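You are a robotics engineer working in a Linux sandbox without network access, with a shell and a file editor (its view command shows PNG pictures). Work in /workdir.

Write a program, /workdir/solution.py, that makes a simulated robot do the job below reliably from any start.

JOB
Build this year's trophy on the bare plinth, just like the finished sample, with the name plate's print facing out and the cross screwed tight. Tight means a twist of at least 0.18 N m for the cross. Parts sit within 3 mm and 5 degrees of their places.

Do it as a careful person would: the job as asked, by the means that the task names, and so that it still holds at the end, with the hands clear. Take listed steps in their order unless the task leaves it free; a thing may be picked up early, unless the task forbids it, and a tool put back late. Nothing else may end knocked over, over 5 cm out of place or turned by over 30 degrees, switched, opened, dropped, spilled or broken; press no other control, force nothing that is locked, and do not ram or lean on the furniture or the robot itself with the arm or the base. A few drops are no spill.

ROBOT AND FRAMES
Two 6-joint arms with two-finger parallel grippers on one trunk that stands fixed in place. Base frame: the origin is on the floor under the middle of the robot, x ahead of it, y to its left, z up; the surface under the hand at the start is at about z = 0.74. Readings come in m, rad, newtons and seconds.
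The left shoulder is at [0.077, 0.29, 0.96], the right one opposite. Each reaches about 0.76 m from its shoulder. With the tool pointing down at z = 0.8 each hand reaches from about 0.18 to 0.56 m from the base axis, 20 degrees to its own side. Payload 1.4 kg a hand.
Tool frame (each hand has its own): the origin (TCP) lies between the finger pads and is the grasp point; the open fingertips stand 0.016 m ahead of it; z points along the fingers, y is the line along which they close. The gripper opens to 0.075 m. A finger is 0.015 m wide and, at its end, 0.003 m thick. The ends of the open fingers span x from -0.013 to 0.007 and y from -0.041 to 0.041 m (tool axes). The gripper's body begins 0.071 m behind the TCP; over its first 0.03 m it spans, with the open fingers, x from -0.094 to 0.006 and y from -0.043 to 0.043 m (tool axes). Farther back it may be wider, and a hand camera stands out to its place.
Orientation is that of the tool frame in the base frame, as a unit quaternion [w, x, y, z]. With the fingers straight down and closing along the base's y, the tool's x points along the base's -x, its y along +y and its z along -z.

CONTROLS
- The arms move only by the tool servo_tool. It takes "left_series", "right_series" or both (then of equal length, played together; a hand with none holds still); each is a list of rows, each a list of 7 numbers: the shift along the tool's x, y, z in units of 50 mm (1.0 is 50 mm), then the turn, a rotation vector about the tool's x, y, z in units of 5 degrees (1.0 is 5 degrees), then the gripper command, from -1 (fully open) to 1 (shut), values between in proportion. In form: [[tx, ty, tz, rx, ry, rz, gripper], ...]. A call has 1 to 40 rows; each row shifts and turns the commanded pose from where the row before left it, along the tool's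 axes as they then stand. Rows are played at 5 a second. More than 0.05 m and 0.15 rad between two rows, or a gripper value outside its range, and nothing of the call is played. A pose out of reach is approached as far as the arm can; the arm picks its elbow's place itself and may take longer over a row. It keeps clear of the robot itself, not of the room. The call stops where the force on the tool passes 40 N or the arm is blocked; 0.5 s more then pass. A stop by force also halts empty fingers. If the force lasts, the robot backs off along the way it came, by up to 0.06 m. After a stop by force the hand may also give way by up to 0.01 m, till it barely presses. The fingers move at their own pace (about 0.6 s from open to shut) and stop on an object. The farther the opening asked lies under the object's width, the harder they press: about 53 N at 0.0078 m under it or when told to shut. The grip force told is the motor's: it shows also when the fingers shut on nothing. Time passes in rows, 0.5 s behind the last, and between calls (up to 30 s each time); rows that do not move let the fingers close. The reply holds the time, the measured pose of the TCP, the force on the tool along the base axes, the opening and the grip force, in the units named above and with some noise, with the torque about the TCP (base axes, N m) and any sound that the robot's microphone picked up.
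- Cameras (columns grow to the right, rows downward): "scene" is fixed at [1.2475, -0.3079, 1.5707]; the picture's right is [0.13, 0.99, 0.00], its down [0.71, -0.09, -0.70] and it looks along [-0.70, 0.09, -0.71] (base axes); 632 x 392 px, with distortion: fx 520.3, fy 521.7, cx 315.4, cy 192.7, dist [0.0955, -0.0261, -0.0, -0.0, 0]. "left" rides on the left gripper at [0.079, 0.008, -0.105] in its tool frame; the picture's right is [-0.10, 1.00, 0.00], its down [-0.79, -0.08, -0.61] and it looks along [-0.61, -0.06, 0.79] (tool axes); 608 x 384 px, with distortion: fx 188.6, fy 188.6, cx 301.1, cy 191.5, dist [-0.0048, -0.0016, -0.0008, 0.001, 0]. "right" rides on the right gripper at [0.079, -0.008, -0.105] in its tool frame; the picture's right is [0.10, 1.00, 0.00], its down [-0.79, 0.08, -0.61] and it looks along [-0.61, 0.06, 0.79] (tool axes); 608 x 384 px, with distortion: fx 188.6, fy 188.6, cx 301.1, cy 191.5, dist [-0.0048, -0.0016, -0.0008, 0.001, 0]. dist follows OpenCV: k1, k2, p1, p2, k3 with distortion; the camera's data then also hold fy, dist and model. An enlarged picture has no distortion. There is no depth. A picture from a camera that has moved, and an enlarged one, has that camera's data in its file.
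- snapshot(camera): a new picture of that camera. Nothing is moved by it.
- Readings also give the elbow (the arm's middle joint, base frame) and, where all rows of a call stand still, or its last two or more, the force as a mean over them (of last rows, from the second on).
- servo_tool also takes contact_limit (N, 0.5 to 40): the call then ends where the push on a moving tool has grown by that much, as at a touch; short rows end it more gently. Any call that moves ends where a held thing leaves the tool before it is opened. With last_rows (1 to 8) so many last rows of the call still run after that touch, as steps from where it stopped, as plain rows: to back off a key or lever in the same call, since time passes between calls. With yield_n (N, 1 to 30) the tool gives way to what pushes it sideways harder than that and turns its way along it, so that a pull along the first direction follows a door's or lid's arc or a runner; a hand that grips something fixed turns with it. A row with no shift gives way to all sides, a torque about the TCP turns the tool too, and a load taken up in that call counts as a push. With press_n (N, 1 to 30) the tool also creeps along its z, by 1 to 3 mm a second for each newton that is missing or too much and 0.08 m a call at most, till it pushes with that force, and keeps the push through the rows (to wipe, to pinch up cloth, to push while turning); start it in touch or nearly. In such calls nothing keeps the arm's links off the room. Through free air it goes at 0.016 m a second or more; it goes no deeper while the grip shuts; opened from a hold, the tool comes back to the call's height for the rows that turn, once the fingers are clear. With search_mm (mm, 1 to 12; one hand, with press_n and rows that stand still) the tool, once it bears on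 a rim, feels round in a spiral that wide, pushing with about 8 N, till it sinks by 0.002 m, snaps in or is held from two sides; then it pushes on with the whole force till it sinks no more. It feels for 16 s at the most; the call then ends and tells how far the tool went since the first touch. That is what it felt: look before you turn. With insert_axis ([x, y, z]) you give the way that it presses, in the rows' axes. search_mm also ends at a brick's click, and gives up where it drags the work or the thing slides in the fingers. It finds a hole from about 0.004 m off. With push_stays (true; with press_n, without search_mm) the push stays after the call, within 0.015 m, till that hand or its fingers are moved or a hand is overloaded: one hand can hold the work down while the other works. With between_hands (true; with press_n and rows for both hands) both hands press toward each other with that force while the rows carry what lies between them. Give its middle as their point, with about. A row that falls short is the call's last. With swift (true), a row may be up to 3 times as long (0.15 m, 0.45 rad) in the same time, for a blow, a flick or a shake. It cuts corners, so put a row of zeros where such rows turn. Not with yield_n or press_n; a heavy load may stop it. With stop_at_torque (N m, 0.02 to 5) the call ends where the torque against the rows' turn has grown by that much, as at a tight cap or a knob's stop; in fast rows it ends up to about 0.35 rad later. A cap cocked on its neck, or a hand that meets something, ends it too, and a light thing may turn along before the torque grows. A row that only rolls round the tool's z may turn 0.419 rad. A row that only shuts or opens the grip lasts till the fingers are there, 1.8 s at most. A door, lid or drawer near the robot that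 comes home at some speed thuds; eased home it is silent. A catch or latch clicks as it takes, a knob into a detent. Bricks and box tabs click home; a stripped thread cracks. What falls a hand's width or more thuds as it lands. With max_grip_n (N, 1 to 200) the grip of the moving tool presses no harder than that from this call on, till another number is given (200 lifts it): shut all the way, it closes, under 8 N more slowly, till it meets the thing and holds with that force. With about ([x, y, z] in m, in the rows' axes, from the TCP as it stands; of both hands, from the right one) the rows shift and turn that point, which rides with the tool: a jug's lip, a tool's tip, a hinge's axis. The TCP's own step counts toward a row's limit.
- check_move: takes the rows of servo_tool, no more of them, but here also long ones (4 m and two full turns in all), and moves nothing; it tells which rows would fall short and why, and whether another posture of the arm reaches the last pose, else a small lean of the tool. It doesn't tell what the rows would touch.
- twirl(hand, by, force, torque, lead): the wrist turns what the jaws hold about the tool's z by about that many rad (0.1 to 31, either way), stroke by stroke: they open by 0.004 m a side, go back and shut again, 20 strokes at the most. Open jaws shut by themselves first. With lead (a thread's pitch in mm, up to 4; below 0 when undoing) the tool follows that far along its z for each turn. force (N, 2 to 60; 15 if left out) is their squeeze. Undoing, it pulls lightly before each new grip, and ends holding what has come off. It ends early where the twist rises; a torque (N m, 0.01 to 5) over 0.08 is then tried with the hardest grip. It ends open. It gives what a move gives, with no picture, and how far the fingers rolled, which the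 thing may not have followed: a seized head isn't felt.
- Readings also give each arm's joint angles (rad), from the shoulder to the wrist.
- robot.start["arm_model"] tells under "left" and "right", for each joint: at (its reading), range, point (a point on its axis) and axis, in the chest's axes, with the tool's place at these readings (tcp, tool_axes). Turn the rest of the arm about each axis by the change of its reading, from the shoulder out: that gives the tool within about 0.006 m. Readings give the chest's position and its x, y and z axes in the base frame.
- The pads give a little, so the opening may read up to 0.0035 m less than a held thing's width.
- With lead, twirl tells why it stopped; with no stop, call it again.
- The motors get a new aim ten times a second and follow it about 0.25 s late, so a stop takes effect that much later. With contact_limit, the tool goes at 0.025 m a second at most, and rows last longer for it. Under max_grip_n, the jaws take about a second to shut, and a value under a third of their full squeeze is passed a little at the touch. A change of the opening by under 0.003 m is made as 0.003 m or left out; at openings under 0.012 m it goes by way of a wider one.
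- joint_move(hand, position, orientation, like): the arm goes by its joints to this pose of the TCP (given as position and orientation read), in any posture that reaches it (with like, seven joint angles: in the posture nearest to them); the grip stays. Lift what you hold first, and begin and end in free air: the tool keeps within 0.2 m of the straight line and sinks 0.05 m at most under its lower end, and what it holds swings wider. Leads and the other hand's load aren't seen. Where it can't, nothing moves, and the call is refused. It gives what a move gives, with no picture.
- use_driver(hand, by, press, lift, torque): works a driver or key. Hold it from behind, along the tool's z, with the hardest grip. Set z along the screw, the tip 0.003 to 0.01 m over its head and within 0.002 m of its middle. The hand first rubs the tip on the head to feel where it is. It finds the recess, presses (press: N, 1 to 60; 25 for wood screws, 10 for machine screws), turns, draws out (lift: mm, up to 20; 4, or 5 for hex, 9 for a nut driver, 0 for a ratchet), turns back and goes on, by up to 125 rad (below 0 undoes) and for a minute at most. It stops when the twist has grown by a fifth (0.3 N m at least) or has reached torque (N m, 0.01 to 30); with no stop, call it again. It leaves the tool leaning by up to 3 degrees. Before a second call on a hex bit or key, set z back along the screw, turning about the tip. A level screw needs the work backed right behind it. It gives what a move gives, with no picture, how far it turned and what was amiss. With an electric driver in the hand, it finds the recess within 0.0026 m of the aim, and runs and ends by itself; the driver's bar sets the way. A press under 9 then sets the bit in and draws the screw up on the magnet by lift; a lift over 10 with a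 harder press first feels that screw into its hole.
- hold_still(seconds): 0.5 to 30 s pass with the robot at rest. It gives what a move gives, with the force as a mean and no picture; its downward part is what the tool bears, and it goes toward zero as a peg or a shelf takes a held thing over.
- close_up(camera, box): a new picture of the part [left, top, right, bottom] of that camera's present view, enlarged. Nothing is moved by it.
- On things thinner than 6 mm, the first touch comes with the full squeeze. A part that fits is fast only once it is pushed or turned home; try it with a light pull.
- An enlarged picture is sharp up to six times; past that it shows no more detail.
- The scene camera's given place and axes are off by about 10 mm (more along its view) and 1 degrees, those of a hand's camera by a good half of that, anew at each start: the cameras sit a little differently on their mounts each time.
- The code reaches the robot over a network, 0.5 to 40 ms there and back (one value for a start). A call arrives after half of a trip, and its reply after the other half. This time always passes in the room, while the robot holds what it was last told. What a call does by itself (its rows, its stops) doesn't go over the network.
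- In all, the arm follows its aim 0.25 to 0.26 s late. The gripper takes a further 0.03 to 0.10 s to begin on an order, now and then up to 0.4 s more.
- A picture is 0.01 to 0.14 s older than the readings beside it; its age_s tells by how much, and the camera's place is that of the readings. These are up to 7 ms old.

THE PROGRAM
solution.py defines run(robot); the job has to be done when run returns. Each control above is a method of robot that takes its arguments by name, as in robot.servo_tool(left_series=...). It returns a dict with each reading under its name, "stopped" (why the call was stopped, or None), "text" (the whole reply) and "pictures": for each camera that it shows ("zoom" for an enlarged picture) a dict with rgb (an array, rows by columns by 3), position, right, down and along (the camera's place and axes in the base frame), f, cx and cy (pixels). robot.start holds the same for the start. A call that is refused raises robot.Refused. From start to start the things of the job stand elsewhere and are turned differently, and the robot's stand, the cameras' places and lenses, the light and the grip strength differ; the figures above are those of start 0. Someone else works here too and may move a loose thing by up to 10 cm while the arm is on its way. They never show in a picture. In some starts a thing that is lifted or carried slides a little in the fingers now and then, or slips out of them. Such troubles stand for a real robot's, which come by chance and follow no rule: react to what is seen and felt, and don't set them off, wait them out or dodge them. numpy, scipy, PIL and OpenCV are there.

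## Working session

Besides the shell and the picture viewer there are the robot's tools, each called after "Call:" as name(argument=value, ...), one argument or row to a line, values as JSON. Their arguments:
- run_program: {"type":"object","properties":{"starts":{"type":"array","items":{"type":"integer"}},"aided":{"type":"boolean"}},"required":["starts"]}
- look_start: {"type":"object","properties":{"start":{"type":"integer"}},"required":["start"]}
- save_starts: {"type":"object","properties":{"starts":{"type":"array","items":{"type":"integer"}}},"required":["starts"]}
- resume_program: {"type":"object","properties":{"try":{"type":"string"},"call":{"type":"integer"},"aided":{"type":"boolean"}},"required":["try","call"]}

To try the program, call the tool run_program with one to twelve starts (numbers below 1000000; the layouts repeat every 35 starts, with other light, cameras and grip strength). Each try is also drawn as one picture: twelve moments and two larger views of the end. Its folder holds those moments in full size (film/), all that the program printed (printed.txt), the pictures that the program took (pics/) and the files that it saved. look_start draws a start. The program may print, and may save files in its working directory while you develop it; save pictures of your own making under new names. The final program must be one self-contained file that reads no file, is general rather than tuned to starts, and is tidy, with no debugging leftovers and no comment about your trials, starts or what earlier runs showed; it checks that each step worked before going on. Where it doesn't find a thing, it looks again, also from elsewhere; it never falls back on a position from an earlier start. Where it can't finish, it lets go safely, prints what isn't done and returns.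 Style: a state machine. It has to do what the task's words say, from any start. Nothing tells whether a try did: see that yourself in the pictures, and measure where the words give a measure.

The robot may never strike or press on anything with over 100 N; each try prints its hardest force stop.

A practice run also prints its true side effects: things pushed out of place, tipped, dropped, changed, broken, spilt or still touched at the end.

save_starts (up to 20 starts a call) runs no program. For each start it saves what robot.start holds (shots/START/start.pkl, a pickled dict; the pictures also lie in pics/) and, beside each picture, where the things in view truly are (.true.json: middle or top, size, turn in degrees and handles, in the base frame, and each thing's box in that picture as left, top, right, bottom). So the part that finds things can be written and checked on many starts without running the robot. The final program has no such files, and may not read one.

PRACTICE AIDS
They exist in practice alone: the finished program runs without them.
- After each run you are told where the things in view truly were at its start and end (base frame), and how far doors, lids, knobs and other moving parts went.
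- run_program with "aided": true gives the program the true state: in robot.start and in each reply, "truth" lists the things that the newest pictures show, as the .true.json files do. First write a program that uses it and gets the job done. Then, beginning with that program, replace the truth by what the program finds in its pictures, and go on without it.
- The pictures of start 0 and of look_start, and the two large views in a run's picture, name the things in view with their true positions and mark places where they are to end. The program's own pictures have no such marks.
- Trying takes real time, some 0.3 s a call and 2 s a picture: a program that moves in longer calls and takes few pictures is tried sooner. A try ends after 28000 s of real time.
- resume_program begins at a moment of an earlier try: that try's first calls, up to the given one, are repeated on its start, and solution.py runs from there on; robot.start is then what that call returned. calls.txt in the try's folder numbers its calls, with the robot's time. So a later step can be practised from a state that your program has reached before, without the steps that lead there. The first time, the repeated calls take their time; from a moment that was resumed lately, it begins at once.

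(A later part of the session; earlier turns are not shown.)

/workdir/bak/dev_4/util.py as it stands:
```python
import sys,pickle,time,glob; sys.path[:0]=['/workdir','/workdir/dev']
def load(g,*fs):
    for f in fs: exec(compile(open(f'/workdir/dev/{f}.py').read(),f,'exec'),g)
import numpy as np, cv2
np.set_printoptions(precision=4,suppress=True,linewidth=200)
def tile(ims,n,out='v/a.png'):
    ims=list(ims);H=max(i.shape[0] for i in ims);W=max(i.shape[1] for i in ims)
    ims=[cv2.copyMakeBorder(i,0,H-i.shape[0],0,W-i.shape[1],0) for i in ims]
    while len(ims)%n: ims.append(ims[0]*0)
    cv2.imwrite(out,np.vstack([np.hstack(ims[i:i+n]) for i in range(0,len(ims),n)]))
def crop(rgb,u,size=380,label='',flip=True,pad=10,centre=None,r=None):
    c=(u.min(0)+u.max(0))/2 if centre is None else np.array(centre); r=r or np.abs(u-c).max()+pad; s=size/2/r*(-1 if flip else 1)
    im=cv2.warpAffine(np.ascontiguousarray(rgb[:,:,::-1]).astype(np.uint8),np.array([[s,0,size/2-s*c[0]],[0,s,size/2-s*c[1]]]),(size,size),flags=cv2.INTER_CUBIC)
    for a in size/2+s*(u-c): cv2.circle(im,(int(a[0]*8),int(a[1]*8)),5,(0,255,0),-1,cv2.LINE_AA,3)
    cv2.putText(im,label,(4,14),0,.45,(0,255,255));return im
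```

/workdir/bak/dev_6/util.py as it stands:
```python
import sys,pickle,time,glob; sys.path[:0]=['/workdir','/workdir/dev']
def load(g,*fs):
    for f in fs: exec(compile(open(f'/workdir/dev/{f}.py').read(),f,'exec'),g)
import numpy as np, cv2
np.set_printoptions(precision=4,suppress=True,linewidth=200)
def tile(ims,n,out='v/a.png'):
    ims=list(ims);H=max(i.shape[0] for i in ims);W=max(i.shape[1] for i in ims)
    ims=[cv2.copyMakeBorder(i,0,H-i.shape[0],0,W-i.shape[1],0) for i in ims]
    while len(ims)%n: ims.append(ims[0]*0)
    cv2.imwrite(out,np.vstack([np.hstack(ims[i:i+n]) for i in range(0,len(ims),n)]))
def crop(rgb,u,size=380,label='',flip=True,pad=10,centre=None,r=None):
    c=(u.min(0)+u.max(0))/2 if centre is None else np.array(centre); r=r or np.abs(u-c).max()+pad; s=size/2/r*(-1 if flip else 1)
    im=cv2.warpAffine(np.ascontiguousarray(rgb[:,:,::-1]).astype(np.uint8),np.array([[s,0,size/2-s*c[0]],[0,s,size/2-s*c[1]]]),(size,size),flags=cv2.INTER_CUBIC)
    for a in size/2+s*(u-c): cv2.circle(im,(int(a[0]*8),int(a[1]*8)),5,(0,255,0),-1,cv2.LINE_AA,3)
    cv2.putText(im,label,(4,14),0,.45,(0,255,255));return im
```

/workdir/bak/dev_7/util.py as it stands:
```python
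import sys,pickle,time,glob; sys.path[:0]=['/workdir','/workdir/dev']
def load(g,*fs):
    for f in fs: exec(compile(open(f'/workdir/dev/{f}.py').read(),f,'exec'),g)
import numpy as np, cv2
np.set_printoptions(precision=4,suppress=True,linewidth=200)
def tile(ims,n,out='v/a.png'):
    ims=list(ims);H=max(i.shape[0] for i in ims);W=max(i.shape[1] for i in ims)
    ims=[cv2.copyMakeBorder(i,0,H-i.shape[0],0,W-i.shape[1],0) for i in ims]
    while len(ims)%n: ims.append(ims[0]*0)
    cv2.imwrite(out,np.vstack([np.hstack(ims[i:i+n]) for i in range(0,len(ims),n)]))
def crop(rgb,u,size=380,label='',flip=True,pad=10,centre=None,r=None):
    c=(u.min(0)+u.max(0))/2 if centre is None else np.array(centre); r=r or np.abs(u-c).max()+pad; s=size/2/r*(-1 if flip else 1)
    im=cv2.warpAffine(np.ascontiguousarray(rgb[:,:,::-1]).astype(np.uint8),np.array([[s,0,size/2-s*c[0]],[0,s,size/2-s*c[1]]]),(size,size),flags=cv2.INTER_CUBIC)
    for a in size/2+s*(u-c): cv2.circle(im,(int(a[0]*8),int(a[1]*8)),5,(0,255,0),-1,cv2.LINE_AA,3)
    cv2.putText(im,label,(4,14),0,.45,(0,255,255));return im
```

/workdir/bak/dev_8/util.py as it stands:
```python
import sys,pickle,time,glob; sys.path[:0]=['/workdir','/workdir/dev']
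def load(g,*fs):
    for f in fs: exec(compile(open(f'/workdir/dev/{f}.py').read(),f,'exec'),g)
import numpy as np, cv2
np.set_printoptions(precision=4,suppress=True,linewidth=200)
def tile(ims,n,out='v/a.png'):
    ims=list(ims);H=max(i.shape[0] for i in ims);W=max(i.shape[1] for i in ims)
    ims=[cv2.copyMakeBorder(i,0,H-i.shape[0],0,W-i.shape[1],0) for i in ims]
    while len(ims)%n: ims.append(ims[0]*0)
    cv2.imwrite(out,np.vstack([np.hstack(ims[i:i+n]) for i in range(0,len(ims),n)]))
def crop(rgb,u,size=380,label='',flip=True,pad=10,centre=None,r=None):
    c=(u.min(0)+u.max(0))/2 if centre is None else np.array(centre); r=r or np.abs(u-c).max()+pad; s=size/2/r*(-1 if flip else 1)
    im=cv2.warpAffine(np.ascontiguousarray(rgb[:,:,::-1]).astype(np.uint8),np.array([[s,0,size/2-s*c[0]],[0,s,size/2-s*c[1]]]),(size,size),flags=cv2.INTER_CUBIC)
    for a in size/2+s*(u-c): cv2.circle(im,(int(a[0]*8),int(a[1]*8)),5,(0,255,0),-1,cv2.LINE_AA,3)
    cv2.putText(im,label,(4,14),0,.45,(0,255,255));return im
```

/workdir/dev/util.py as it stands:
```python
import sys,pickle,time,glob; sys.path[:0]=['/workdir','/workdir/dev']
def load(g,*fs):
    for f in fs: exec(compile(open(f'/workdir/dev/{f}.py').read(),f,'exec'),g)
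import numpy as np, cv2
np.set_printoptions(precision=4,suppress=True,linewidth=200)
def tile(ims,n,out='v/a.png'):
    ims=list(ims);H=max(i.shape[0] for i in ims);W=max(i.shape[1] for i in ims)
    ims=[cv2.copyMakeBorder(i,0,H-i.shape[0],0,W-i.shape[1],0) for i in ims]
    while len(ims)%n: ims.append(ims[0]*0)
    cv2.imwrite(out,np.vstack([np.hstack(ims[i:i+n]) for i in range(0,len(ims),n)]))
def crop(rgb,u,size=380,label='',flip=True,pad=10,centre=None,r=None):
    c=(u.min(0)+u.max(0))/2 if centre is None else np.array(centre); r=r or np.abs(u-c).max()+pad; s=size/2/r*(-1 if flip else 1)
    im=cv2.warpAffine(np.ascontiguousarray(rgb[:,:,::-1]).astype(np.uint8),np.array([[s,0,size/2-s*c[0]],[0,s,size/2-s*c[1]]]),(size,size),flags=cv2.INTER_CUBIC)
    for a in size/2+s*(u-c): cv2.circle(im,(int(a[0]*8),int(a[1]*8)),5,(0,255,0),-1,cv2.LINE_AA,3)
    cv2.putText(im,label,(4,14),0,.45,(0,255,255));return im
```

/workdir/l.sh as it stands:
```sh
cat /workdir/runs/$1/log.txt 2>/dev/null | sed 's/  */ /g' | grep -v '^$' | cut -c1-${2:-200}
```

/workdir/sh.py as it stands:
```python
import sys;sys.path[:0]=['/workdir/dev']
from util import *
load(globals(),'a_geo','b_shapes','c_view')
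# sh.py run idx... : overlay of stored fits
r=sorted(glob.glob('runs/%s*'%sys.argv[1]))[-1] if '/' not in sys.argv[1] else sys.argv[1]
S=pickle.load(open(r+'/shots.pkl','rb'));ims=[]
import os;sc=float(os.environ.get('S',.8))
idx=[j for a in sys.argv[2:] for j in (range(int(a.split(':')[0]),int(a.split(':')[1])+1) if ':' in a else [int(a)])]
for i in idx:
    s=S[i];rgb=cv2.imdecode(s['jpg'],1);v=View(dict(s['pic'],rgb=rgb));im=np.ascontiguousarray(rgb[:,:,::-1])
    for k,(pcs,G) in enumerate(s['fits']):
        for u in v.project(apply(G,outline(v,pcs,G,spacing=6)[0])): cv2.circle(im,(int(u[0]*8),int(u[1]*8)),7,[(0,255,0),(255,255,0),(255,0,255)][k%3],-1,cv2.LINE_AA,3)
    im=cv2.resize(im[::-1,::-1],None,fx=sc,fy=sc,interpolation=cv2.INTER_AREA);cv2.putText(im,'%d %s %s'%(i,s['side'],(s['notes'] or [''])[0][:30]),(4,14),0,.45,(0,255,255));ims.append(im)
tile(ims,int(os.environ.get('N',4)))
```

Call:
run_program(
  starts=[105,106,108,109,112,117,118,119,121,122,124,125],
)

```text
start 105: the program ran to its end; ended at 260 s after 198 calls; force stops 0; side effects: none; picture: runs/058_start105/film.png
truly, at the start (base frame, m): round foot middle [0.448, -0.371, 0.747], turned 161.0 degrees; large ring middle [0.664, 0.072, 0.745], turned 93.0 degrees; cone middle [0.407, 0.161, 0.753], turned 31.0 degrees; medium ring middle [0.462, -0.129, 0.745], turned 49.0 degrees; stem middle [0.577, -0.161, 0.757], turned 103.0 degrees; small ring middle [0.506, 0.206, 0.745], turned 122.0 degrees; collar middle [0.516, 0.111, 0.747], turned -33.0 degrees; neck middle [0.677, 0.006, 0.747], turned 152.0 degrees; crown middle [0.401, 0.229, 0.756], turned -101.0 degrees; name plate middle [0.57, -0.271, 0.76], turned -93.0 degrees; cross middle [0.34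, 0.019, 0.748], turned 64.0 degrees; bare plinth middle [0.52, -0.01, 0.84], turned -90.0 degrees; plate holder middle [0.57, -0.271, 0.746], turned -93.0 degrees
truly, at the end (base frame, m): round foot middle [0.448, -0.371, 0.747], turned 161.0 degrees; large ring middle [0.664, 0.072, 0.745], turned 93.0 degrees; cone middle [0.407, 0.161, 0.753], turned 31.0 degrees; medium ring middle [0.462, -0.129, 0.745], turned 49.0 degrees; stem middle [0.577, -0.161, 0.757], turned 103.0 degrees; small ring middle [0.506, 0.206, 0.745], turned 122.0 degrees; collar middle [0.516, 0.111, 0.747], turned -33.0 degrees; neck middle [0.677, 0.006, 0.747], turned 152.0 degrees; crown middle [0.401, 0.229, 0.756], turned -101.0 degrees; name plate middle [0.468, -0.01, 0.778], turned -90.0 degrees; cross middle [0.34, 0.019, 0.748], turned 64.0 degrees; bare plinth middle [0.52, -0.01, 0.84], turned -90.0 degrees; plate holder middle [0.569, -0.271, 0.746], turned -93.0 degrees; finished trophy middle [0.805, 0.129, 0.857], turned -75.0 degrees; sample sign middle [0.753, 0.28, 0.76], turned -90.0 degrees
Trouble in ROUTE: the name plate has left the hand
picks 2 calls 198 ['name plate']
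real time 290

start 106: the program ran to its end; ended at 254 s after 189 calls; force stops 0; side effects: none; picture: runs/058_start106/film.png
truly, at the start (base frame, m): round foot middle [0.336, -0.229, 0.747], turned 10.0 degrees; large ring middle [0.239, -0.11, 0.745], turned -56.0 degrees; cone middle [0.274, 0.227, 0.753], turned 137.0 degrees; medium ring middle [0.553, -0.033, 0.745], turned 83.0 degrees; stem middle [0.251, 0.115, 0.757], turned 72.0 degrees; small ring middle [0.399, 0.208, 0.745], turned -176.0 degrees; collar middle [0.532, 0.142, 0.747], turned 3.0 degrees; neck middle [0.449, -0.253, 0.747], turned -14.0 degrees; crown middle [0.468, 0.121, 0.756], turned 98.0 degrees; name plate middle [0.534, -0.293, 0.76], turned -98.0 degrees; cross middle [0.262, -0.228, 0.748], turned 128.0 degrees; bare plinth middle [0.37, -0.01, 0.84], turned -90.0 degrees; plate holder middle [0.534, -0.293, 0.746], turned -98.0 degrees; sample sign middle [0.603, 0.28, 0.76], turned -90.0 degrees
truly, at the end (base frame, m): round foot middle [0.336, -0.229, 0.747], turned 10.0 degrees; large ring middle [0.239, -0.11, 0.745], turned -56.0 degrees; cone middle [0.274, 0.227, 0.753], turned 137.0 degrees; medium ring middle [0.553, -0.033, 0.745], turned 83.0 degrees; stem middle [0.251, 0.115, 0.757], turned 72.0 degrees; small ring middle [0.399, 0.208, 0.745], turned -176.0 degrees; collar middle [0.532, 0.142, 0.747], turned 3.0 degrees; neck middle [0.449, -0.253, 0.747], turned -14.0 degrees; crown middle [0.468, 0.121, 0.756], turned 98.0 degrees; name plate middle [0.318, -0.01, 0.778], turned -90.0 degrees; cross middle [0.262, -0.228, 0.748], turned 128.0 degrees; bare plinth middle [0.37, -0.01, 0.84], turned -90.0 degrees
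Trouble in ROUTE: the name plate has left the hand
picks 2 calls 189 ['name plate']
real time 284

start 108: the program ran to its end; ended at 471 s after 331 calls; force stops 0; side effects: none; picture: runs/058_start108/film.png
truly, at the start (base frame, m): round foot middle [0.679, -0.369, 0.747], turned -142.0 degrees; large ring middle [0.3, -0.337, 0.745], turned 138.0 degrees; cone middle [0.543, 0.169, 0.753], turned 39.0 degrees; medium ring middle [0.305, -0.269, 0.745], turned -83.0 degrees; stem middle [0.429, -0.418, 0.757], turned -99.0 degrees; small ring middle [0.248, -0.052, 0.745], turned -149.0 degrees; collar middle [0.546, -0.146, 0.747], turned -91.0 degrees; neck middle [0.506, -0.304, 0.747], turned 35.0 degrees; crown middle [0.332, 0.046, 0.756], turned -146.0 degrees; name plate middle [0.486, -0.44, 0.76], turned -93.0 degrees; cross middle [0.433, -0.246, 0.748], turned -143.0 degrees; bare plinth middle [0.42, -0.11, 0.84], turned -90.0 degrees; plate holder middle [0.486, -0.44, 0.746], turned -93.0 degrees; finished trophy middle [0.668, -0.036, 0.857], turned -93.0 degrees
truly, at the end (base frame, m): round foot middle [0.679, -0.369, 0.747], turned -142.0 degrees; large ring middle [0.3, -0.337, 0.745], turned 138.0 degrees; cone middle [0.543, 0.169, 0.753], turned 39.0 degrees; medium ring middle [0.305, -0.269, 0.745], turned -83.0 degrees; stem middle [0.429, -0.418, 0.757], turned -99.0 degrees; small ring middle [0.248, -0.052, 0.745], turned -149.0 degrees; collar middle [0.546, -0.146, 0.747], turned -91.0 degrees; neck middle [0.507, -0.303, 0.747], turned 35.0 degrees; crown middle [0.332, 0.046, 0.756], turned -146.0 degrees; name plate middle [0.368, -0.113, 0.783], turned -90.0 degrees; cross middle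 [0.433, -0.246, 0.748], turned -143.0 degrees; bare plinth middle [0.42, -0.11, 0.84], turned -90.0 degrees; finished trophy middle [0.668, -0.036, 0.857], turned -93.0 degrees
Trouble in INSERT_PLATE: the name plate has left the hand
Trouble in VERIFY: the name plate is not in its place
Trouble in READ_PLATE: the print of the name plate could not be read
picks 3 calls 331 ['name plate']
real time 463

start 109: the program ran to its end; ended at 331 s after 237 calls; force stops 0; side effects: none; picture: runs/058_start109/film.png
truly, at the start (base frame, m): round foot middle [0.396, -0.16, 0.747], turned -97.0 degrees; large ring middle [0.274, 0.271, 0.745], turned 164.0 degrees; cone middle [0.3, 0.424, 0.753], turned 37.0 degrees; medium ring middle [0.301, -0.154, 0.745], turned 4.0 degrees; stem middle [0.526, 0.097, 0.757], turned -148.0 degrees; small ring middle [0.397, 0.203, 0.745], turned 39.0 degrees; collar middle [0.541, 0.364, 0.747], turned -100.0 degrees; neck middle [0.52, -0.005, 0.747], turned 110.0 degrees; crown middle [0.242, 0.127, 0.756], turned -50.0 degrees; name plate middle [0.536, -0.242, 0.76], turned -68.0 degrees; cross middle [0.609, 0.044, 0.748], turned 62.0 degrees; bare plinth middle [0.42, 0.09, 0.84], turned -90.0 degrees; plate holder middle [0.536, -0.242, 0.746], turned -68.0 degrees; finished trophy middle [0.581, 0.211, 0.857], turned -105.0 degrees; sample sign middle [0.653, 0.38, 0.76], turned -90.0 degrees
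truly, at the end (base frame, m): round foot middle [0.396, -0.16, 0.747], turned -97.0 degrees; large ring middle [0.274, 0.271, 0.745], turned 164.0 degrees; cone middle [0.3, 0.424, 0.753], turned 37.0 degrees; medium ring middle [0.301, -0.154, 0.745], turned 4.0 degrees; stem middle [0.526, 0.097, 0.757], turned -148.0 degrees; small ring middle [0.397, 0.203, 0.745], turned 39.0 degrees; collar middle [0.541, 0.364, 0.747], turned -100.0 degrees; neck middle [0.52, -0.005, 0.747], turned 110.0 degrees; crown middle [0.242, 0.127, 0.756], turned -50.0 degrees; name plate middle [0.368, 0.09, 0.778], turned -90.0 degrees; cross middle [0.609, 0.044, 0.748], turned 62.0 degrees; bare plinth middle [0.42, 0.09, 0.84], turned -90.0 degrees; finished trophy middle [0.581, 0.211, 0.857], turned -105.0 degrees; plate holder middle [0.535, -0.243, 0.746], turned -67.0 degrees; sample sign middle [0.653, 0.38, 0.76], turned -90.0 degrees
Trouble in ROUTE: the name plate has left the hand
picks 3 calls 237 ['name plate']
real time 361

start 112: the program ran to its end; ended at 637 s after 442 calls; force stops 0; side effects: none; picture: runs/058_start112/film.png
truly, at the start (base frame, m): round foot middle [0.372, -0.013, 0.747], turned 57.0 degrees; large ring middle [0.588, 0.21, 0.745], turned -71.0 degrees; cone middle [0.522, 0.312, 0.753], turned 82.0 degrees; medium ring middle [0.498, 0.179, 0.745], turned 100.0 degrees; stem middle [0.738, -0.107, 0.757], turned 58.0 degrees; small ring middle [0.426, 0.059, 0.745], turned -7.0 degrees; collar middle [0.511, -0.164, 0.747], turned -132.0 degrees; neck middle [0.633, -0.169, 0.747], turned -3.0 degrees; crown middle [0.508, 0.4, 0.756], turned -27.0 degrees; name plate middle [0.703, -0.272, 0.76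], turned -74.0 degrees; cross middle [0.408, -0.139, 0.748], turned -12.0 degrees; bare plinth middle [0.52, -0.01, 0.84], turned -90.0 degrees
truly, at the end (base frame, m): round foot middle [0.372, -0.013, 0.747], turned 57.0 degrees; large ring middle [0.588, 0.21, 0.745], turned -71.0 degrees; cone middle [0.522, 0.312, 0.753], turned 82.0 degrees; medium ring middle [0.498, 0.179, 0.745], turned 100.0 degrees; stem middle [0.738, -0.107, 0.757], turned 58.0 degrees; small ring middle [0.426, 0.059, 0.745], turned -7.0 degrees; collar middle [0.511, -0.164, 0.747], turned -132.0 degrees; neck middle [0.633, -0.169, 0.747], turned -3.0 degrees; crown middle [0.508, 0.4, 0.756], turned -27.0 degrees; name plate middle [0.468, -0.01, 0.778], turned -90.0 degrees; cross middle [0.408, -0.139, 0.748], turned -12.0 degrees; bare plinth middle [0.52, -0.01, 0.84], turned -90.0 degrees; finished trophy middle [0.764, 0.132, 0.857], turned -69.0 degrees; plate holder middle [0.701, -0.273, 0.746], turned -74.0 degrees; sample sign middle [0.752, 0.28, 0.76], turned -90.0 degrees
Trouble in INSERT_PLATE: the name plate has left the hand
Trouble in VERIFY: the name plate is not in its place
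Trouble in PICK: the right hand is held back by something
Trouble in PICK: the right hand is held back by something
Trouble in PICK: the right hand is held back by something
picks 8 calls 442 ['name plate']
real time 561

start 117: the program ran to its end; ended at 245 s after 190 calls; force stops 0; side effects: cup plate is still touched; picture: runs/058_start117/film.png
truly, at the start (base frame, m): round foot middle [0.328, -0.244, 0.747], turned 104.0 degrees; large ring middle [0.431, -0.047, 0.745], turned 84.0 degrees; cone middle [0.303, 0.209, 0.753], turned -66.0 degrees; medium ring middle [0.366, -0.141, 0.745], turned -37.0 degrees; stem middle [0.56, -0.151, 0.757], turned -152.0 degrees; small ring middle [0.298, 0.135, 0.745], turned -9.0 degrees; collar middle [0.391, 0.263, 0.747], turned 57.0 degrees; neck middle [0.262, -0.153, 0.747], turned -3.0 degrees; crown middle [0.52, 0.343, 0.756], turned -102.0 degrees; name plate middle [0.434, -0.234, 0.76], turned -80.0 degrees; cross middle [0.58, -0.065, 0.748], turned -155.0 degrees; plate holder middle [0.434, -0.234, 0.746], turned -80.0 degrees; bare plinth middle [0.47, 0.09, 0.84], turned -90.0 degrees; finished trophy middle [0.672, 0.215, 0.857], turned -66.0 degrees
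truly, at the end (base frame, m): round foot middle [0.328, -0.244, 0.747], turned 104.0 degrees; large ring middle [0.43, -0.047, 0.745], turned 84.0 degrees; cone middle [0.303, 0.209, 0.753], turned -66.0 degrees; medium ring middle [0.366, -0.141, 0.745], turned -37.0 degrees; stem middle [0.56, -0.151, 0.757], turned -152.0 degrees; small ring middle [0.298, 0.135, 0.745], turned -9.0 degrees; collar middle [0.391, 0.263, 0.747], turned 57.0 degrees; neck middle [0.262, -0.153, 0.747], turned -3.0 degrees; crown middle [0.52, 0.343, 0.756], turned -102.0 degrees; name plate middle [0.445, -0.082, 0.86], turned -57.0 degrees; cross middle [0.58, -0.065, 0.748], turned -155.0 degrees; plate holder middle [0.434, -0.233, 0.746], turned -80.0 degrees; bare plinth middle [0.47, 0.09, 0.84], turned -90.0 degrees; finished trophy middle [0.672, 0.215, 0.857], turned -66.0 degrees
Trouble in INSERT_PLATE: the name plate has left the hand
Trouble in VERIFY: the name plate is not in its place
Trouble in SET_DOWN: there is no free place to put the name plate
Trouble in SET_DOWN: there is no free place to put the name plate
Trouble in SET_DOWN: there is no free place to put the name plate
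Trouble in SET_DOWN: there is no free place to put the name plate
Trouble in SET_DOWN: there is no free place to put the name plate
picks 2 calls 190 []
real time 267

start 118: the program ran to its end; ended at 238 s after 184 calls; force stops 0; side effects: none; picture: runs/058_start118/film.png
truly, at the start (base frame, m): round foot middle [0.553, -0.239, 0.747], turned 33.0 degrees; large ring middle [0.316, 0.212, 0.745], turned 115.0 degrees; cone middle [0.27, 0.077, 0.753], turned -55.0 degrees; medium ring middle [0.533, -0.044, 0.745], turned -143.0 degrees; stem middle [0.478, -0.2, 0.757], turned 171.0 degrees; small ring middle [0.409, 0.176, 0.745], turned 108.0 degrees; collar middle [0.551, 0.05, 0.747], turned 138.0 degrees; neck middle [0.607, -0.119, 0.747], turned 82.0 degrees; crown middle [0.349, -0.014, 0.756], turned 171.0 degrees; name plate middle [0.487, -0.438, 0.76], turned -71.0 degrees; cross middle [0.452, 0.009, 0.748], turned -83.0 degrees; bare plinth middle [0.42, -0.11, 0.84], turned -90.0 degrees; plate holder middle [0.487, -0.438, 0.746], turned -71.0 degrees
truly, at the end (base frame, m): round foot middle [0.553, -0.239, 0.747], turned 33.0 degrees; large ring middle [0.316, 0.212, 0.745], turned 115.0 degrees; cone middle [0.27, 0.077, 0.753], turned -55.0 degrees; medium ring middle [0.533, -0.044, 0.745], turned -143.0 degrees; stem middle [0.478, -0.2, 0.757], turned 171.0 degrees; small ring middle [0.409, 0.176, 0.745], turned 108.0 degrees; collar middle [0.551, 0.05, 0.747], turned 138.0 degrees; neck middle [0.607, -0.119, 0.747], turned 82.0 degrees; crown middle [0.349, -0.014, 0.756], turned 171.0 degrees; name plate middle [0.368, -0.11, 0.778], turned -90.0 degrees; cross middle [0.452, 0.009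, 0.748], turned -83.0 degrees; bare plinth middle [0.42, -0.11, 0.84], turned -90.0 degrees; plate holder middle [0.477, -0.417, 0.746], turned -67.0 degrees; finished trophy middle [0.733, -0.065, 0.857], turned -55.0 degrees; sample sign middle [0.653, 0.18, 0.76], turned -90.0 degrees
Trouble in ROUTE: the name plate has left the hand
picks 2 calls 184 ['name plate']
real time 255

start 119: the program ran to its end; ended at 573 s after 373 calls; force stops 0; side effects: none; picture: runs/058_start119/film.png
truly, at the start (base frame, m): round foot middle [0.539, -0.298, 0.747], turned -144.0 degrees; large ring middle [0.533, -0.069, 0.745], turned -11.0 degrees; cone middle [0.343, 0.098, 0.753], turned -165.0 degrees; medium ring middle [0.302, -0.408, 0.745], turned 32.0 degrees; stem middle [0.215, -0.251, 0.757], turned -154.0 degrees; small ring middle [0.278, 0.061, 0.745], turned -13.0 degrees; collar middle [0.267, 0.133, 0.747], turned 165.0 degrees; neck middle [0.439, -0.191, 0.747], turned -67.0 degrees; crown middle [0.224, -0.047, 0.756], turned 29.0 degrees; name plate middle [0.348, -0.26, 0.76], turned -118.0 degrees; cross middle [0.441, -0.427, 0.748], turned 2.0 degrees; plate holder middle [0.348, -0.26, 0.746], turned -118.0 degrees; bare plinth middle [0.37, -0.06, 0.84], turned -90.0 degrees; finished trophy middle [0.671, 0.028, 0.857], turned -74.0 degrees; sample sign middle [0.603, 0.23, 0.76], turned -90.0 degrees
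truly, at the end (base frame, m): round foot middle [0.539, -0.298, 0.747], turned -144.0 degrees; large ring middle [0.533, -0.069, 0.745], turned -11.0 degrees; cone middle [0.343, 0.098, 0.753], turned -165.0 degrees; medium ring middle [0.302, -0.408, 0.745], turned 32.0 degrees; stem middle [0.215, -0.251, 0.757], turned -154.0 degrees; small ring middle [0.278, 0.061, 0.745], turned -13.0 degrees; collar middle [0.267, 0.133, 0.747], turned 165.0 degrees; neck middle [0.439, -0.191, 0.747], turned -67.0 degrees; crown middle [0.224, -0.047, 0.756], turned 29.0 degrees; name plate middle [0.318, -0.059, 0.778], turned -91.0 degrees; cross middle [0.441, -0.427, 0.748], turned 2.0 degrees; bare plinth middle [0.37, -0.06, 0.84], turned -90.0 degrees; plate holder middle [0.349, -0.26, 0.746], turned -118.0 degrees
Trouble in INSERT_PLATE: the name plate has left the hand
Trouble in VERIFY: the name plate is not in its place
picks 7 calls 373 ['name plate']
real time 580

start 121: the program ran to its end; ended at 248 s after 196 calls; force stops 0; side effects: none; picture: runs/058_start121/film.png
truly, at the start (base frame, m): round foot middle [0.463, -0.046, 0.747], turned -137.0 degrees; large ring middle [0.508, 0.226, 0.745], turned -108.0 degrees; cone middle [0.264, 0.023, 0.753], turned -37.0 degrees; medium ring middle [0.265, -0.117, 0.745], turned 147.0 degrees; stem middle [0.601, -0.284, 0.757], turned 38.0 degrees; small ring middle [0.285, 0.167, 0.745], turned 129.0 degrees; collar middle [0.365, 0.211, 0.747], turned -90.0 degrees; neck middle [0.698, -0.134, 0.747], turned 5.0 degrees; crown middle [0.545, -0.057, 0.756], turned 19.0 degrees; name plate middle [0.398, -0.255, 0.76], turned -119.0 degrees; cross middle [0.535, 0.158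, 0.748], turned 149.0 degrees; plate holder middle [0.398, -0.255, 0.746], turned -119.0 degrees; bare plinth middle [0.42, 0.09, 0.84], turned -90.0 degrees
truly, at the end (base frame, m): round foot middle [0.463, -0.046, 0.747], turned -137.0 degrees; large ring middle [0.508, 0.226, 0.745], turned -108.0 degrees; cone middle [0.264, 0.023, 0.753], turned -37.0 degrees; medium ring middle [0.265, -0.117, 0.745], turned 147.0 degrees; stem middle [0.601, -0.284, 0.757], turned 38.0 degrees; small ring middle [0.285, 0.167, 0.745], turned 129.0 degrees; collar middle [0.365, 0.211, 0.747], turned -90.0 degrees; neck middle [0.698, -0.134, 0.747], turned 5.0 degrees; crown middle [0.545, -0.057, 0.756], turned 19.0 degrees; name plate middle [0.368, 0.091, 0.778], turned -90.0 degrees; cross middle [0.535, 0.158, 0.748], turned 149.0 degrees; bare plinth middle [0.42, 0.09, 0.84], turned -90.0 degrees; finished trophy middle [0.648, 0.15, 0.857], turned -88.0 degrees; plate holder middle [0.399, -0.256, 0.746], turned -119.0 degrees; sample sign middle [0.653, 0.38, 0.76], turned -90.0 degrees
Trouble in ROUTE: the name plate has left the hand
picks 2 calls 196 ['name plate']
real time 272

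start 122: the program ran to its end; ended at 565 s after 364 calls; force stops 0; side effects: none; picture: runs/058_start122/film.png
truly, at the start (base frame, m): round foot middle [0.493, -0.231, 0.747], turned -114.0 degrees; large ring middle [0.347, 0.299, 0.745], turned -11.0 degrees; cone middle [0.562, 0.157, 0.753], turned 50.0 degrees; medium ring middle [0.384, -0.144, 0.745], turned -103.0 degrees; stem middle [0.212, -0.336, 0.757], turned -47.0 degrees; small ring middle [0.215, 0.004, 0.745], turned 41.0 degrees; collar middle [0.314, 0.127, 0.747], turned 117.0 degrees; neck middle [0.501, -0.002, 0.747], turned 57.0 degrees; crown middle [0.195, 0.127, 0.756], turned -143.0 degrees; name plate middle [0.35, -0.293, 0.76], turned -90.0 degrees; cross middle [0.294, -0.207, 0.748], turned -43.0 degrees; bare plinth middle [0.37, -0.01, 0.84], turned -90.0 degrees; plate holder middle [0.35, -0.293, 0.746], turned -90.0 degrees
truly, at the end (base frame, m): round foot middle [0.493, -0.231, 0.747], turned -114.0 degrees; large ring middle [0.347, 0.299, 0.745], turned -11.0 degrees; cone middle [0.562, 0.157, 0.753], turned 50.0 degrees; medium ring middle [0.384, -0.144, 0.745], turned -103.0 degrees; stem middle [0.212, -0.336, 0.757], turned -47.0 degrees; small ring middle [0.215, 0.004, 0.745], turned 41.0 degrees; collar middle [0.314, 0.127, 0.747], turned 117.0 degrees; neck middle [0.501, -0.002, 0.747], turned 57.0 degrees; crown middle [0.195, 0.127, 0.756], turned -143.0 degrees; name plate middle [0.318, -0.007, 0.783], turned -90.0 degrees; cross middle [0.294, -0.207, 0.748], turned -43.0 degrees; bare plinth middle [0.37, -0.01, 0.84], turned -90.0 degrees; plate holder middle [0.351, -0.293, 0.746], turned -90.0 degrees
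Trouble in INSERT_PLATE: the name plate has left the hand
Trouble in VERIFY: the name plate is not in its place
picks 6 calls 364 ['name plate']
real time 584

start 124: the program ran to its end; ended at 373 s after 261 calls; force stops 0; side effects: none; picture: runs/058_start124/film.png
truly, at the start (base frame, m): round foot middle [0.339, -0.297, 0.747], turned -175.0 degrees; large ring middle [0.302, 0.055, 0.745], turned -3.0 degrees; cone middle [0.299, 0.13, 0.753], turned -150.0 degrees; medium ring middle [0.528, 0.027, 0.745], turned -178.0 degrees; stem middle [0.539, -0.538, 0.757], turned -74.0 degrees; small ring middle [0.424, 0.09, 0.745], turned -13.0 degrees; collar middle [0.454, 0.162, 0.747], turned -129.0 degrees; neck middle [0.438, -0.382, 0.747], turned 140.0 degrees; crown middle [0.43, 0.007, 0.756], turned 161.0 degrees; name plate middle [0.532, -0.324, 0.76], turned -102.0 degrees; cross middle [0.31, -0.023, 0.748], turned -19.0 degrees; bare plinth middle [0.42, -0.11, 0.84], turned -90.0 degrees; plate holder middle [0.532, -0.324, 0.746], turned -102.0 degrees
truly, at the end (base frame, m): round foot middle [0.339, -0.297, 0.747], turned -175.0 degrees; large ring middle [0.302, 0.055, 0.745], turned -3.0 degrees; cone middle [0.299, 0.13, 0.753], turned -150.0 degrees; medium ring middle [0.528, 0.027, 0.745], turned -178.0 degrees; stem middle [0.539, -0.538, 0.757], turned -74.0 degrees; small ring middle [0.424, 0.09, 0.745], turned -13.0 degrees; collar middle [0.454, 0.162, 0.747], turned -129.0 degrees; neck middle [0.438, -0.382, 0.747], turned 140.0 degrees; crown middle [0.43, 0.007, 0.756], turned 161.0 degrees; name plate middle [0.368, -0.111, 0.778], turned -90.0 degrees; cross middle [0.31, -0.023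, 0.748], turned -19.0 degrees; bare plinth middle [0.42, -0.11, 0.84], turned -90.0 degrees; plate holder middle [0.532, -0.324, 0.746], turned -102.0 degrees; finished trophy middle [0.709, -0.082, 0.857], turned -109.0 degrees
Trouble in ROUTE: the name plate has left the hand
picks 4 calls 261 ['name plate']
real time 384

start 125: the program ran to its end; ended at 432 s after 315 calls; force stops 0; side effects: none; picture: runs/058_start125/film.png
truly, at the start (base frame, m): round foot middle [0.443, -0.244, 0.747], turned -107.0 degrees; large ring middle [0.441, 0.208, 0.745], turned -62.0 degrees; cone middle [0.422, 0.4, 0.753], turned -170.0 degrees; medium ring middle [0.658, -0.163, 0.745], turned -104.0 degrees; stem middle [0.301, -0.139, 0.757], turned -173.0 degrees; small ring middle [0.322, 0.049, 0.745], turned -132.0 degrees; collar middle [0.644, 0.241, 0.747], turned 30.0 degrees; neck middle [0.64, -0.044, 0.747], turned -103.0 degrees; crown middle [0.308, 0.167, 0.756], turned -4.0 degrees; name plate middle [0.552, -0.275, 0.76], turned -84.0 degrees; cross middle [0.447, -0.084, 0.748], turned -77.0 degrees; bare plinth middle [0.47, 0.04, 0.84], turned -90.0 degrees; plate holder middle [0.552, -0.275, 0.746], turned -84.0 degrees; sample sign middle [0.703, 0.33, 0.76], turned -90.0 degrees; finished trophy middle [0.721, 0.088, 0.857], turned -81.0 degrees
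truly, at the end (base frame, m): round foot middle [0.443, -0.244, 0.747], turned -107.0 degrees; large ring middle [0.441, 0.208, 0.745], turned -62.0 degrees; cone middle [0.422, 0.4, 0.753], turned -170.0 degrees; medium ring middle [0.658, -0.163, 0.745], turned -104.0 degrees; stem middle [0.301, -0.139, 0.757], turned -173.0 degrees; small ring middle [0.322, 0.049, 0.745], turned -132.0 degrees; collar middle [0.644, 0.241, 0.747], turned 30.0 degrees; neck middle [0.64, -0.044, 0.747], turned -103.0 degrees; crown middle [0.308, 0.167, 0.756], turned -4.0 degrees; name plate middle [0.418, 0.04, 0.778], turned -90.0 degrees; cross middle [0.447, -0.084, 0.748], turned -77.0 degrees; bare plinth middle [0.47, 0.04, 0.84], turned -90.0 degrees; finished trophy middle [0.721, 0.088, 0.857], turned -81.0 degrees; plate holder middle [0.552, -0.275, 0.746], turned -84.0 degrees; sample sign middle [0.703, 0.33, 0.76], turned -90.0 degrees
Trouble in ROUTE: the name plate has left the hand
picks 4 calls 315 ['name plate']
real time 451
```

```bash
cd /workdir; sh l.sh 058_start108 200 | grep -v "survey\|clutter\|settle\|identify" | tail -32; echo; sh l.sh 058_start122 200 | grep -v "survey\|clutter\|settle\|identify" | tail -32
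```

```text
281[84] measure name plate 0.99 0.60 [-2.8 3.7 2.4 17.7 80.4 16.2]
281[84] print 12.31 -1.00 0.00 0.00 0.9999484
284[85] measure name plate 0.90 0.60 [ 0.4 1. -0.2 -1.3 -6.6 3.4]
284[85] print 34.99 1.00 0.00 0.00 0.5391615
286[85] closed 2.30 3.30
288[85] == ROUTE name plate
289[86] measure name plate 0.98 0.78 [-0.3 1.4 0.2 2.6 1.3 0.3]
289[86] print 73.28 1.00 0.00 0.00 0.6780738
289[86] == INSERT_PLATE name plate
292[87] measure name plate 0.97 0.77 [-0. 1.9 -1. -0.1 0.4 1.8]
292[87] print 64.53 1.00 0.00 0.00 0.3830189
293[88] slot 0.98 miss [ 1.7 -0.8 37.2 -13.5 4.1 -2.7]
296[89] slot 0.98 miss [-0.2 -0.1 10.3 -6.6 3.3 2. ]
298[90] slot 0.97 miss [ 3.3 1. 5.3 -4.4 -5.6 1.1]
301[91] slot 0.96 miss [-0.5 -0.1 -1.8 -9.7 14.4 1.1]
304[92] slot 0.95 miss [ 2.1 2. -1.9 18.8 4.1 -3.5]
307[93] measure name plate 0.95 0.80 [-0.1 1.2 0. -5.1 0.9 1.5]
307[93] print 69.70 1.00 0.00 0.00 0.58692557
308[94] slot 0.96 miss [ 3.6 3.7 39. 15. 2.2 -3.7]
311[95] slot 0.96 miss [ 0. 0.4 11.3 -4.8 4.1 2.7]
313[96] slot 0.95 miss [ 2.6 1.2 5.5 -3. -0.3 3. ]
316[97] slot 0.96 miss [-1.1 0.1 -1.6 -8.8 19.7 2.3]
319[98] slot 0.93 miss [ 0.4 1.6 -2.2 20.4 10.5 -6.5]
322[99] slot 0.94 miss [ 0.3 4.8 -5.1 23.1 -0.3 1.5]
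 truth []
326[99] == VERIFY name plate
327[100] plinth 0.97 [-1.42 1. 0.45 4.63 -0.54 -2.48]
327[100] watch 289 False 2.61 [ 0.24 0.08 -0.07] 112.77
330[101] plinth 0.97 [-1.25 0.86 -1. -0.07 4.48 0.05]
331[102] measure name plate 0.57 0.97 [ 2.3 -0.7 1.5 -2.6 -3.9 -1. ]
331[102] print 1463.19 -1.00 0.11 0.00 1.0
331[102] == CHOOSE name plate

305[90] fallen name plate 1.50 [1.5, 1.5, 1.45] [0.46 0.28 0.74] [-0.12 0. 0.99]
308[93] == CHOOSE name plate
314[95] fallen name plate 1.72 [1.63, 1.63, 1.58, 1.72, 1.18, 1.34, 1.35] [0.46 0.28 0.74] [-0.01 -0. 1. ]
315[96] == READ_PLATE name plate
320[97] measure name plate 1.00 0.96 [ 1.2 7.4 -2.9 5.2 -0.5 -6.9]
320[97] print 1885.17 1.00 0.33 0.00 1.0
320[97] == PICK name plate
320[97] pick name plate left 18.00 -31.32 2.91 0.02 up [-0. -0. 1.] at [0.46 0.27 0.74] pad [-0. -0. 24.41]
328[100] measure name plate 0.97 0.74 [ 0.2 1.6 -4. -0.3 13.4 6.4]
328[100] print 27.99 1.00 0.00 0.00 0.9983699
331[101] measure name plate 0.89 0.61 [ 0.3 0.9 1.4 -1.2 -2.4 -0.2]
331[101] print 111.88 1.00 0.00 0.00 0.05065486
334[101] closed 2.30 3.41
336[101] == ROUTE name plate
337[102] measure name plate 0.97 0.62 [-0.3 1.3 -1.6 -6.3 1.1 0.2]
337[102] print 163.42 1.00 0.00 0.01 0.11547809
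337[102] == INSERT_PLATE name plate
340[103] measure name plate 0.97 0.65 [ -0. 0.6 0.1 -14. -0.8 1.1]
340[103] print 170.47 1.00 0.01 0.02 0.21434058
341[104] slot 0.98 miss [-5.9 2.4 38.1 -8.5 8.7 -9.8]
344[105] slot 0.98 miss [ 0.6 -1.7 12.6 -4.4 -2.1 0.4]
349[106] slot 0.98 miss [ 2. -2.8 7.2 1.2 -2.5 -2.5]
352[107] slot 0.98 miss [-1. 0.8 -2.4 21.2 14.5 -2.3]
355[108] slot 0.99 miss [ 0.1 -0.3 -6.9 2.8 1. 8.3]
 truth []
359[108] == VERIFY name plate
360[109] plinth 0.99 [ 0.14 0.17 -0.94 2.34 8.86 -0.91]
360[109] watch 245 True 2.32 [ 0.24 -0.12 -0.16] 67.55
363[110] plinth 0.98 [ 0.63 -2.03 -0.46 -7.03 -0.42 -1.84]
364[111] measure name plate 0.57 0.98 [ 1.4 1.5 0.4 0.6 -3.9 -0.3]
364[111] print 1267.14 -1.00 0.13 0.01 1.0
364[111] == CHOOSE name plate
```

```bash
cd /workdir && S=.5 N=4 python3 sh.py runs/058_start108 96:100 101:103 && cp v/a.png v/b.png && S=.5 N=4 python3 sh.py runs/058_start122 106:112 && python3 -c "
import cv2,numpy as np
a=cv2.imread('v/a.png');b=cv2.imread('v/b.png');cv2.imwrite('v/a.png',np.vstack([b,a]))"; grep -h "measure name plate" -A0 runs/05[02]_*/log.txt | wc -l; for r in runs/05[028]_*; do grep -A8 "== VERIFY name plate" $r/log.txt | grep "measure name plate" | tail -1 | cut -d' ' -f5- | sed 's/  */ /g'; done
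```

```text
280
0.61 0.82 [-0.3 0.7 -0.1 1.8 3.7 2. ]
0.60 0.82 [-0.3 0.6 -0. 0.3 -1.3 -1.1]
0.59 0.83 [-0.4 0.4 0. 0.1 -2.3 -0.8]
0.95 0.99 [ 0.1 -0. 0.3 1.1 -14.3 3.1]
0.60 0.83 [-0.5 0.7 0.2 -0.3 -2.9 -3. ]
0.62 0.82 [-0.3 0.8 -0. -0.3 3. -0.6]
0.59 0.80 [-0.6 -0.4 0.1 3. 3.9 3.3]
0.64 0.82 [-0.4 0.7 -0.1 1.7 5.7 0.5]
0.59 0.83 [-0.1 0.6 -0.3 -0.1 -0.1 -3. ]
0.95 1.00 [ 3.2 1.7 -2.4 6.7 -41.3 2. ]
0.59 0.83 [-0.2 0.5 -0.2 -3.6 -2.8 -6.2]
0.90 0.77 [ 0.6 0.8 -0.1 4.5 -27.7 8.8]
0.59 0.82 [-0.3 0.3 -0.2 0.4 -0.4 -0.8]
0.56 0.82 [-0.1 -0.1 -0.2 5.2 0.9 6.3]
0.61 0.78 [-0.6 0.7 -0.1 0.7 6.3 0.3]
0.59 0.82 [-0.2 0.6 -0. 3.4 1. 6.6]
0.60 0.83 [-0.3 0.7 -0.1 0.2 -0.1 -3.6]
0.58 0.86 [ 0.1 -0.3 -0.2 2.4 -1.5 7.1]
0.61 0.82 [-0. 0.4 0.1 0. 4.4 -2. ]
0.59 0.83 [-0.2 0.6 -0.1 -0.4 0.9 -1. ]
0.75 0.79 [-1.2 0.6 -0.3 -2.8 38.7 -9.4]
0.60 0.82 [-0.3 0.6 -0.2 -1. 0.6 -2.1]
0.60 0.83 [-0.3 0.3 -0.1 -3.5 -0.7 -7.4]
0.65 0.92 [ 0.7 0.4 -0. 2.6 -16. 6.1]
0.57 0.97 [ 2.3 -0.7 1.5 -2.6 -3.9 -1. ]
0.62 0.83 [-0.4 0.5 -0. 0.4 0.4 0.4]
0.58 0.85 [-0.2 0.5 -0.1 0.8 0.8 -1. ]
0.40 0.26 [ 1.9 1.7 -0. 1.3 3.2 0.1]
0.59 0.80 [-0.2 0.1 -0.2 -1.3 1.6 -3.2]
0.94 0.99 [ 1.7 1.9 -1.2 10. -32.2 -1.7]
0.59 0.82 [-0. 0.7 -0.2 0.9 4.3 4.6]
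0.57 0.98 [ 1.4 1.5 0.4 0.6 -3.9 -0.3]
0.96 0.99 [ 1.4 -0.9 -0. -7.8 -28.2 -3.7]
0.59 0.85 [ 0. -0.1 -0.2 0.9 -4. 1.5]Traceback (most recent call last):
  File "/workdir/sh.py", line 10, in <module>
    s=S[i];rgb=cv2.imdecode(s['jpg'],1);v=View(dict(s['pic'],rgb=rgb));im=np.ascontiguousarray(rgb[:,:,::-1])
      ~^^^
IndexError: list index out of range
```

View /workdir/v/a.png

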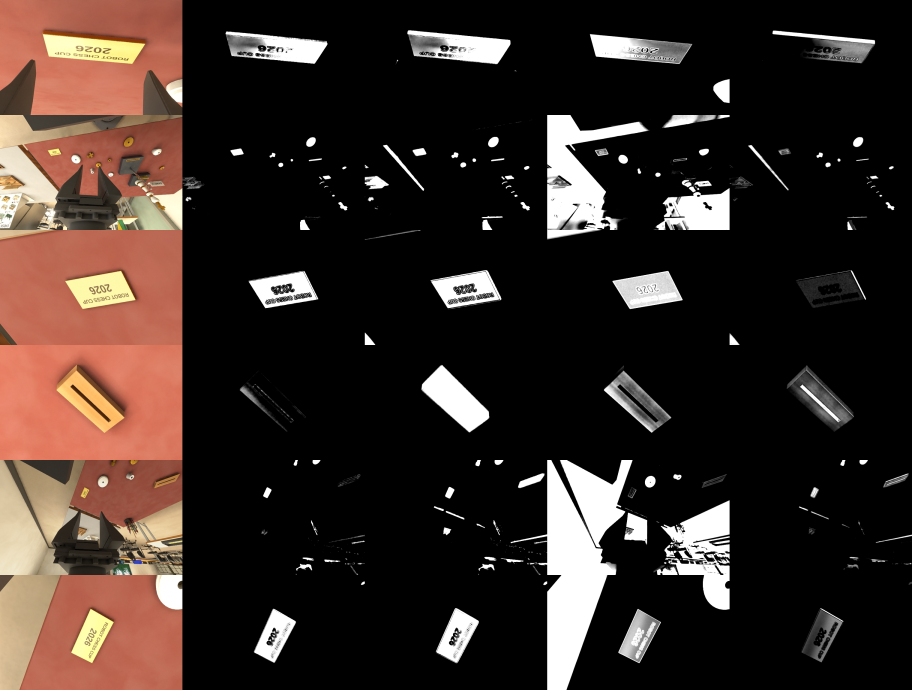

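```bash
cd /workdir && S=.5 N=4 python3 sh.py runs/058_start108 96:99 101:102 && cp v/a.png v/b.png && S=.5 N=4 python3 sh.py runs/058_start122 105:108 110:111 && python3 -c "
import cv2,numpy as np
a=cv2.imread('v/a.png');b=cv2.imread('v/b.png');cv2.imwrite('v/a.png',np.vstack([b,a]))"
```

```text
(no output)
```

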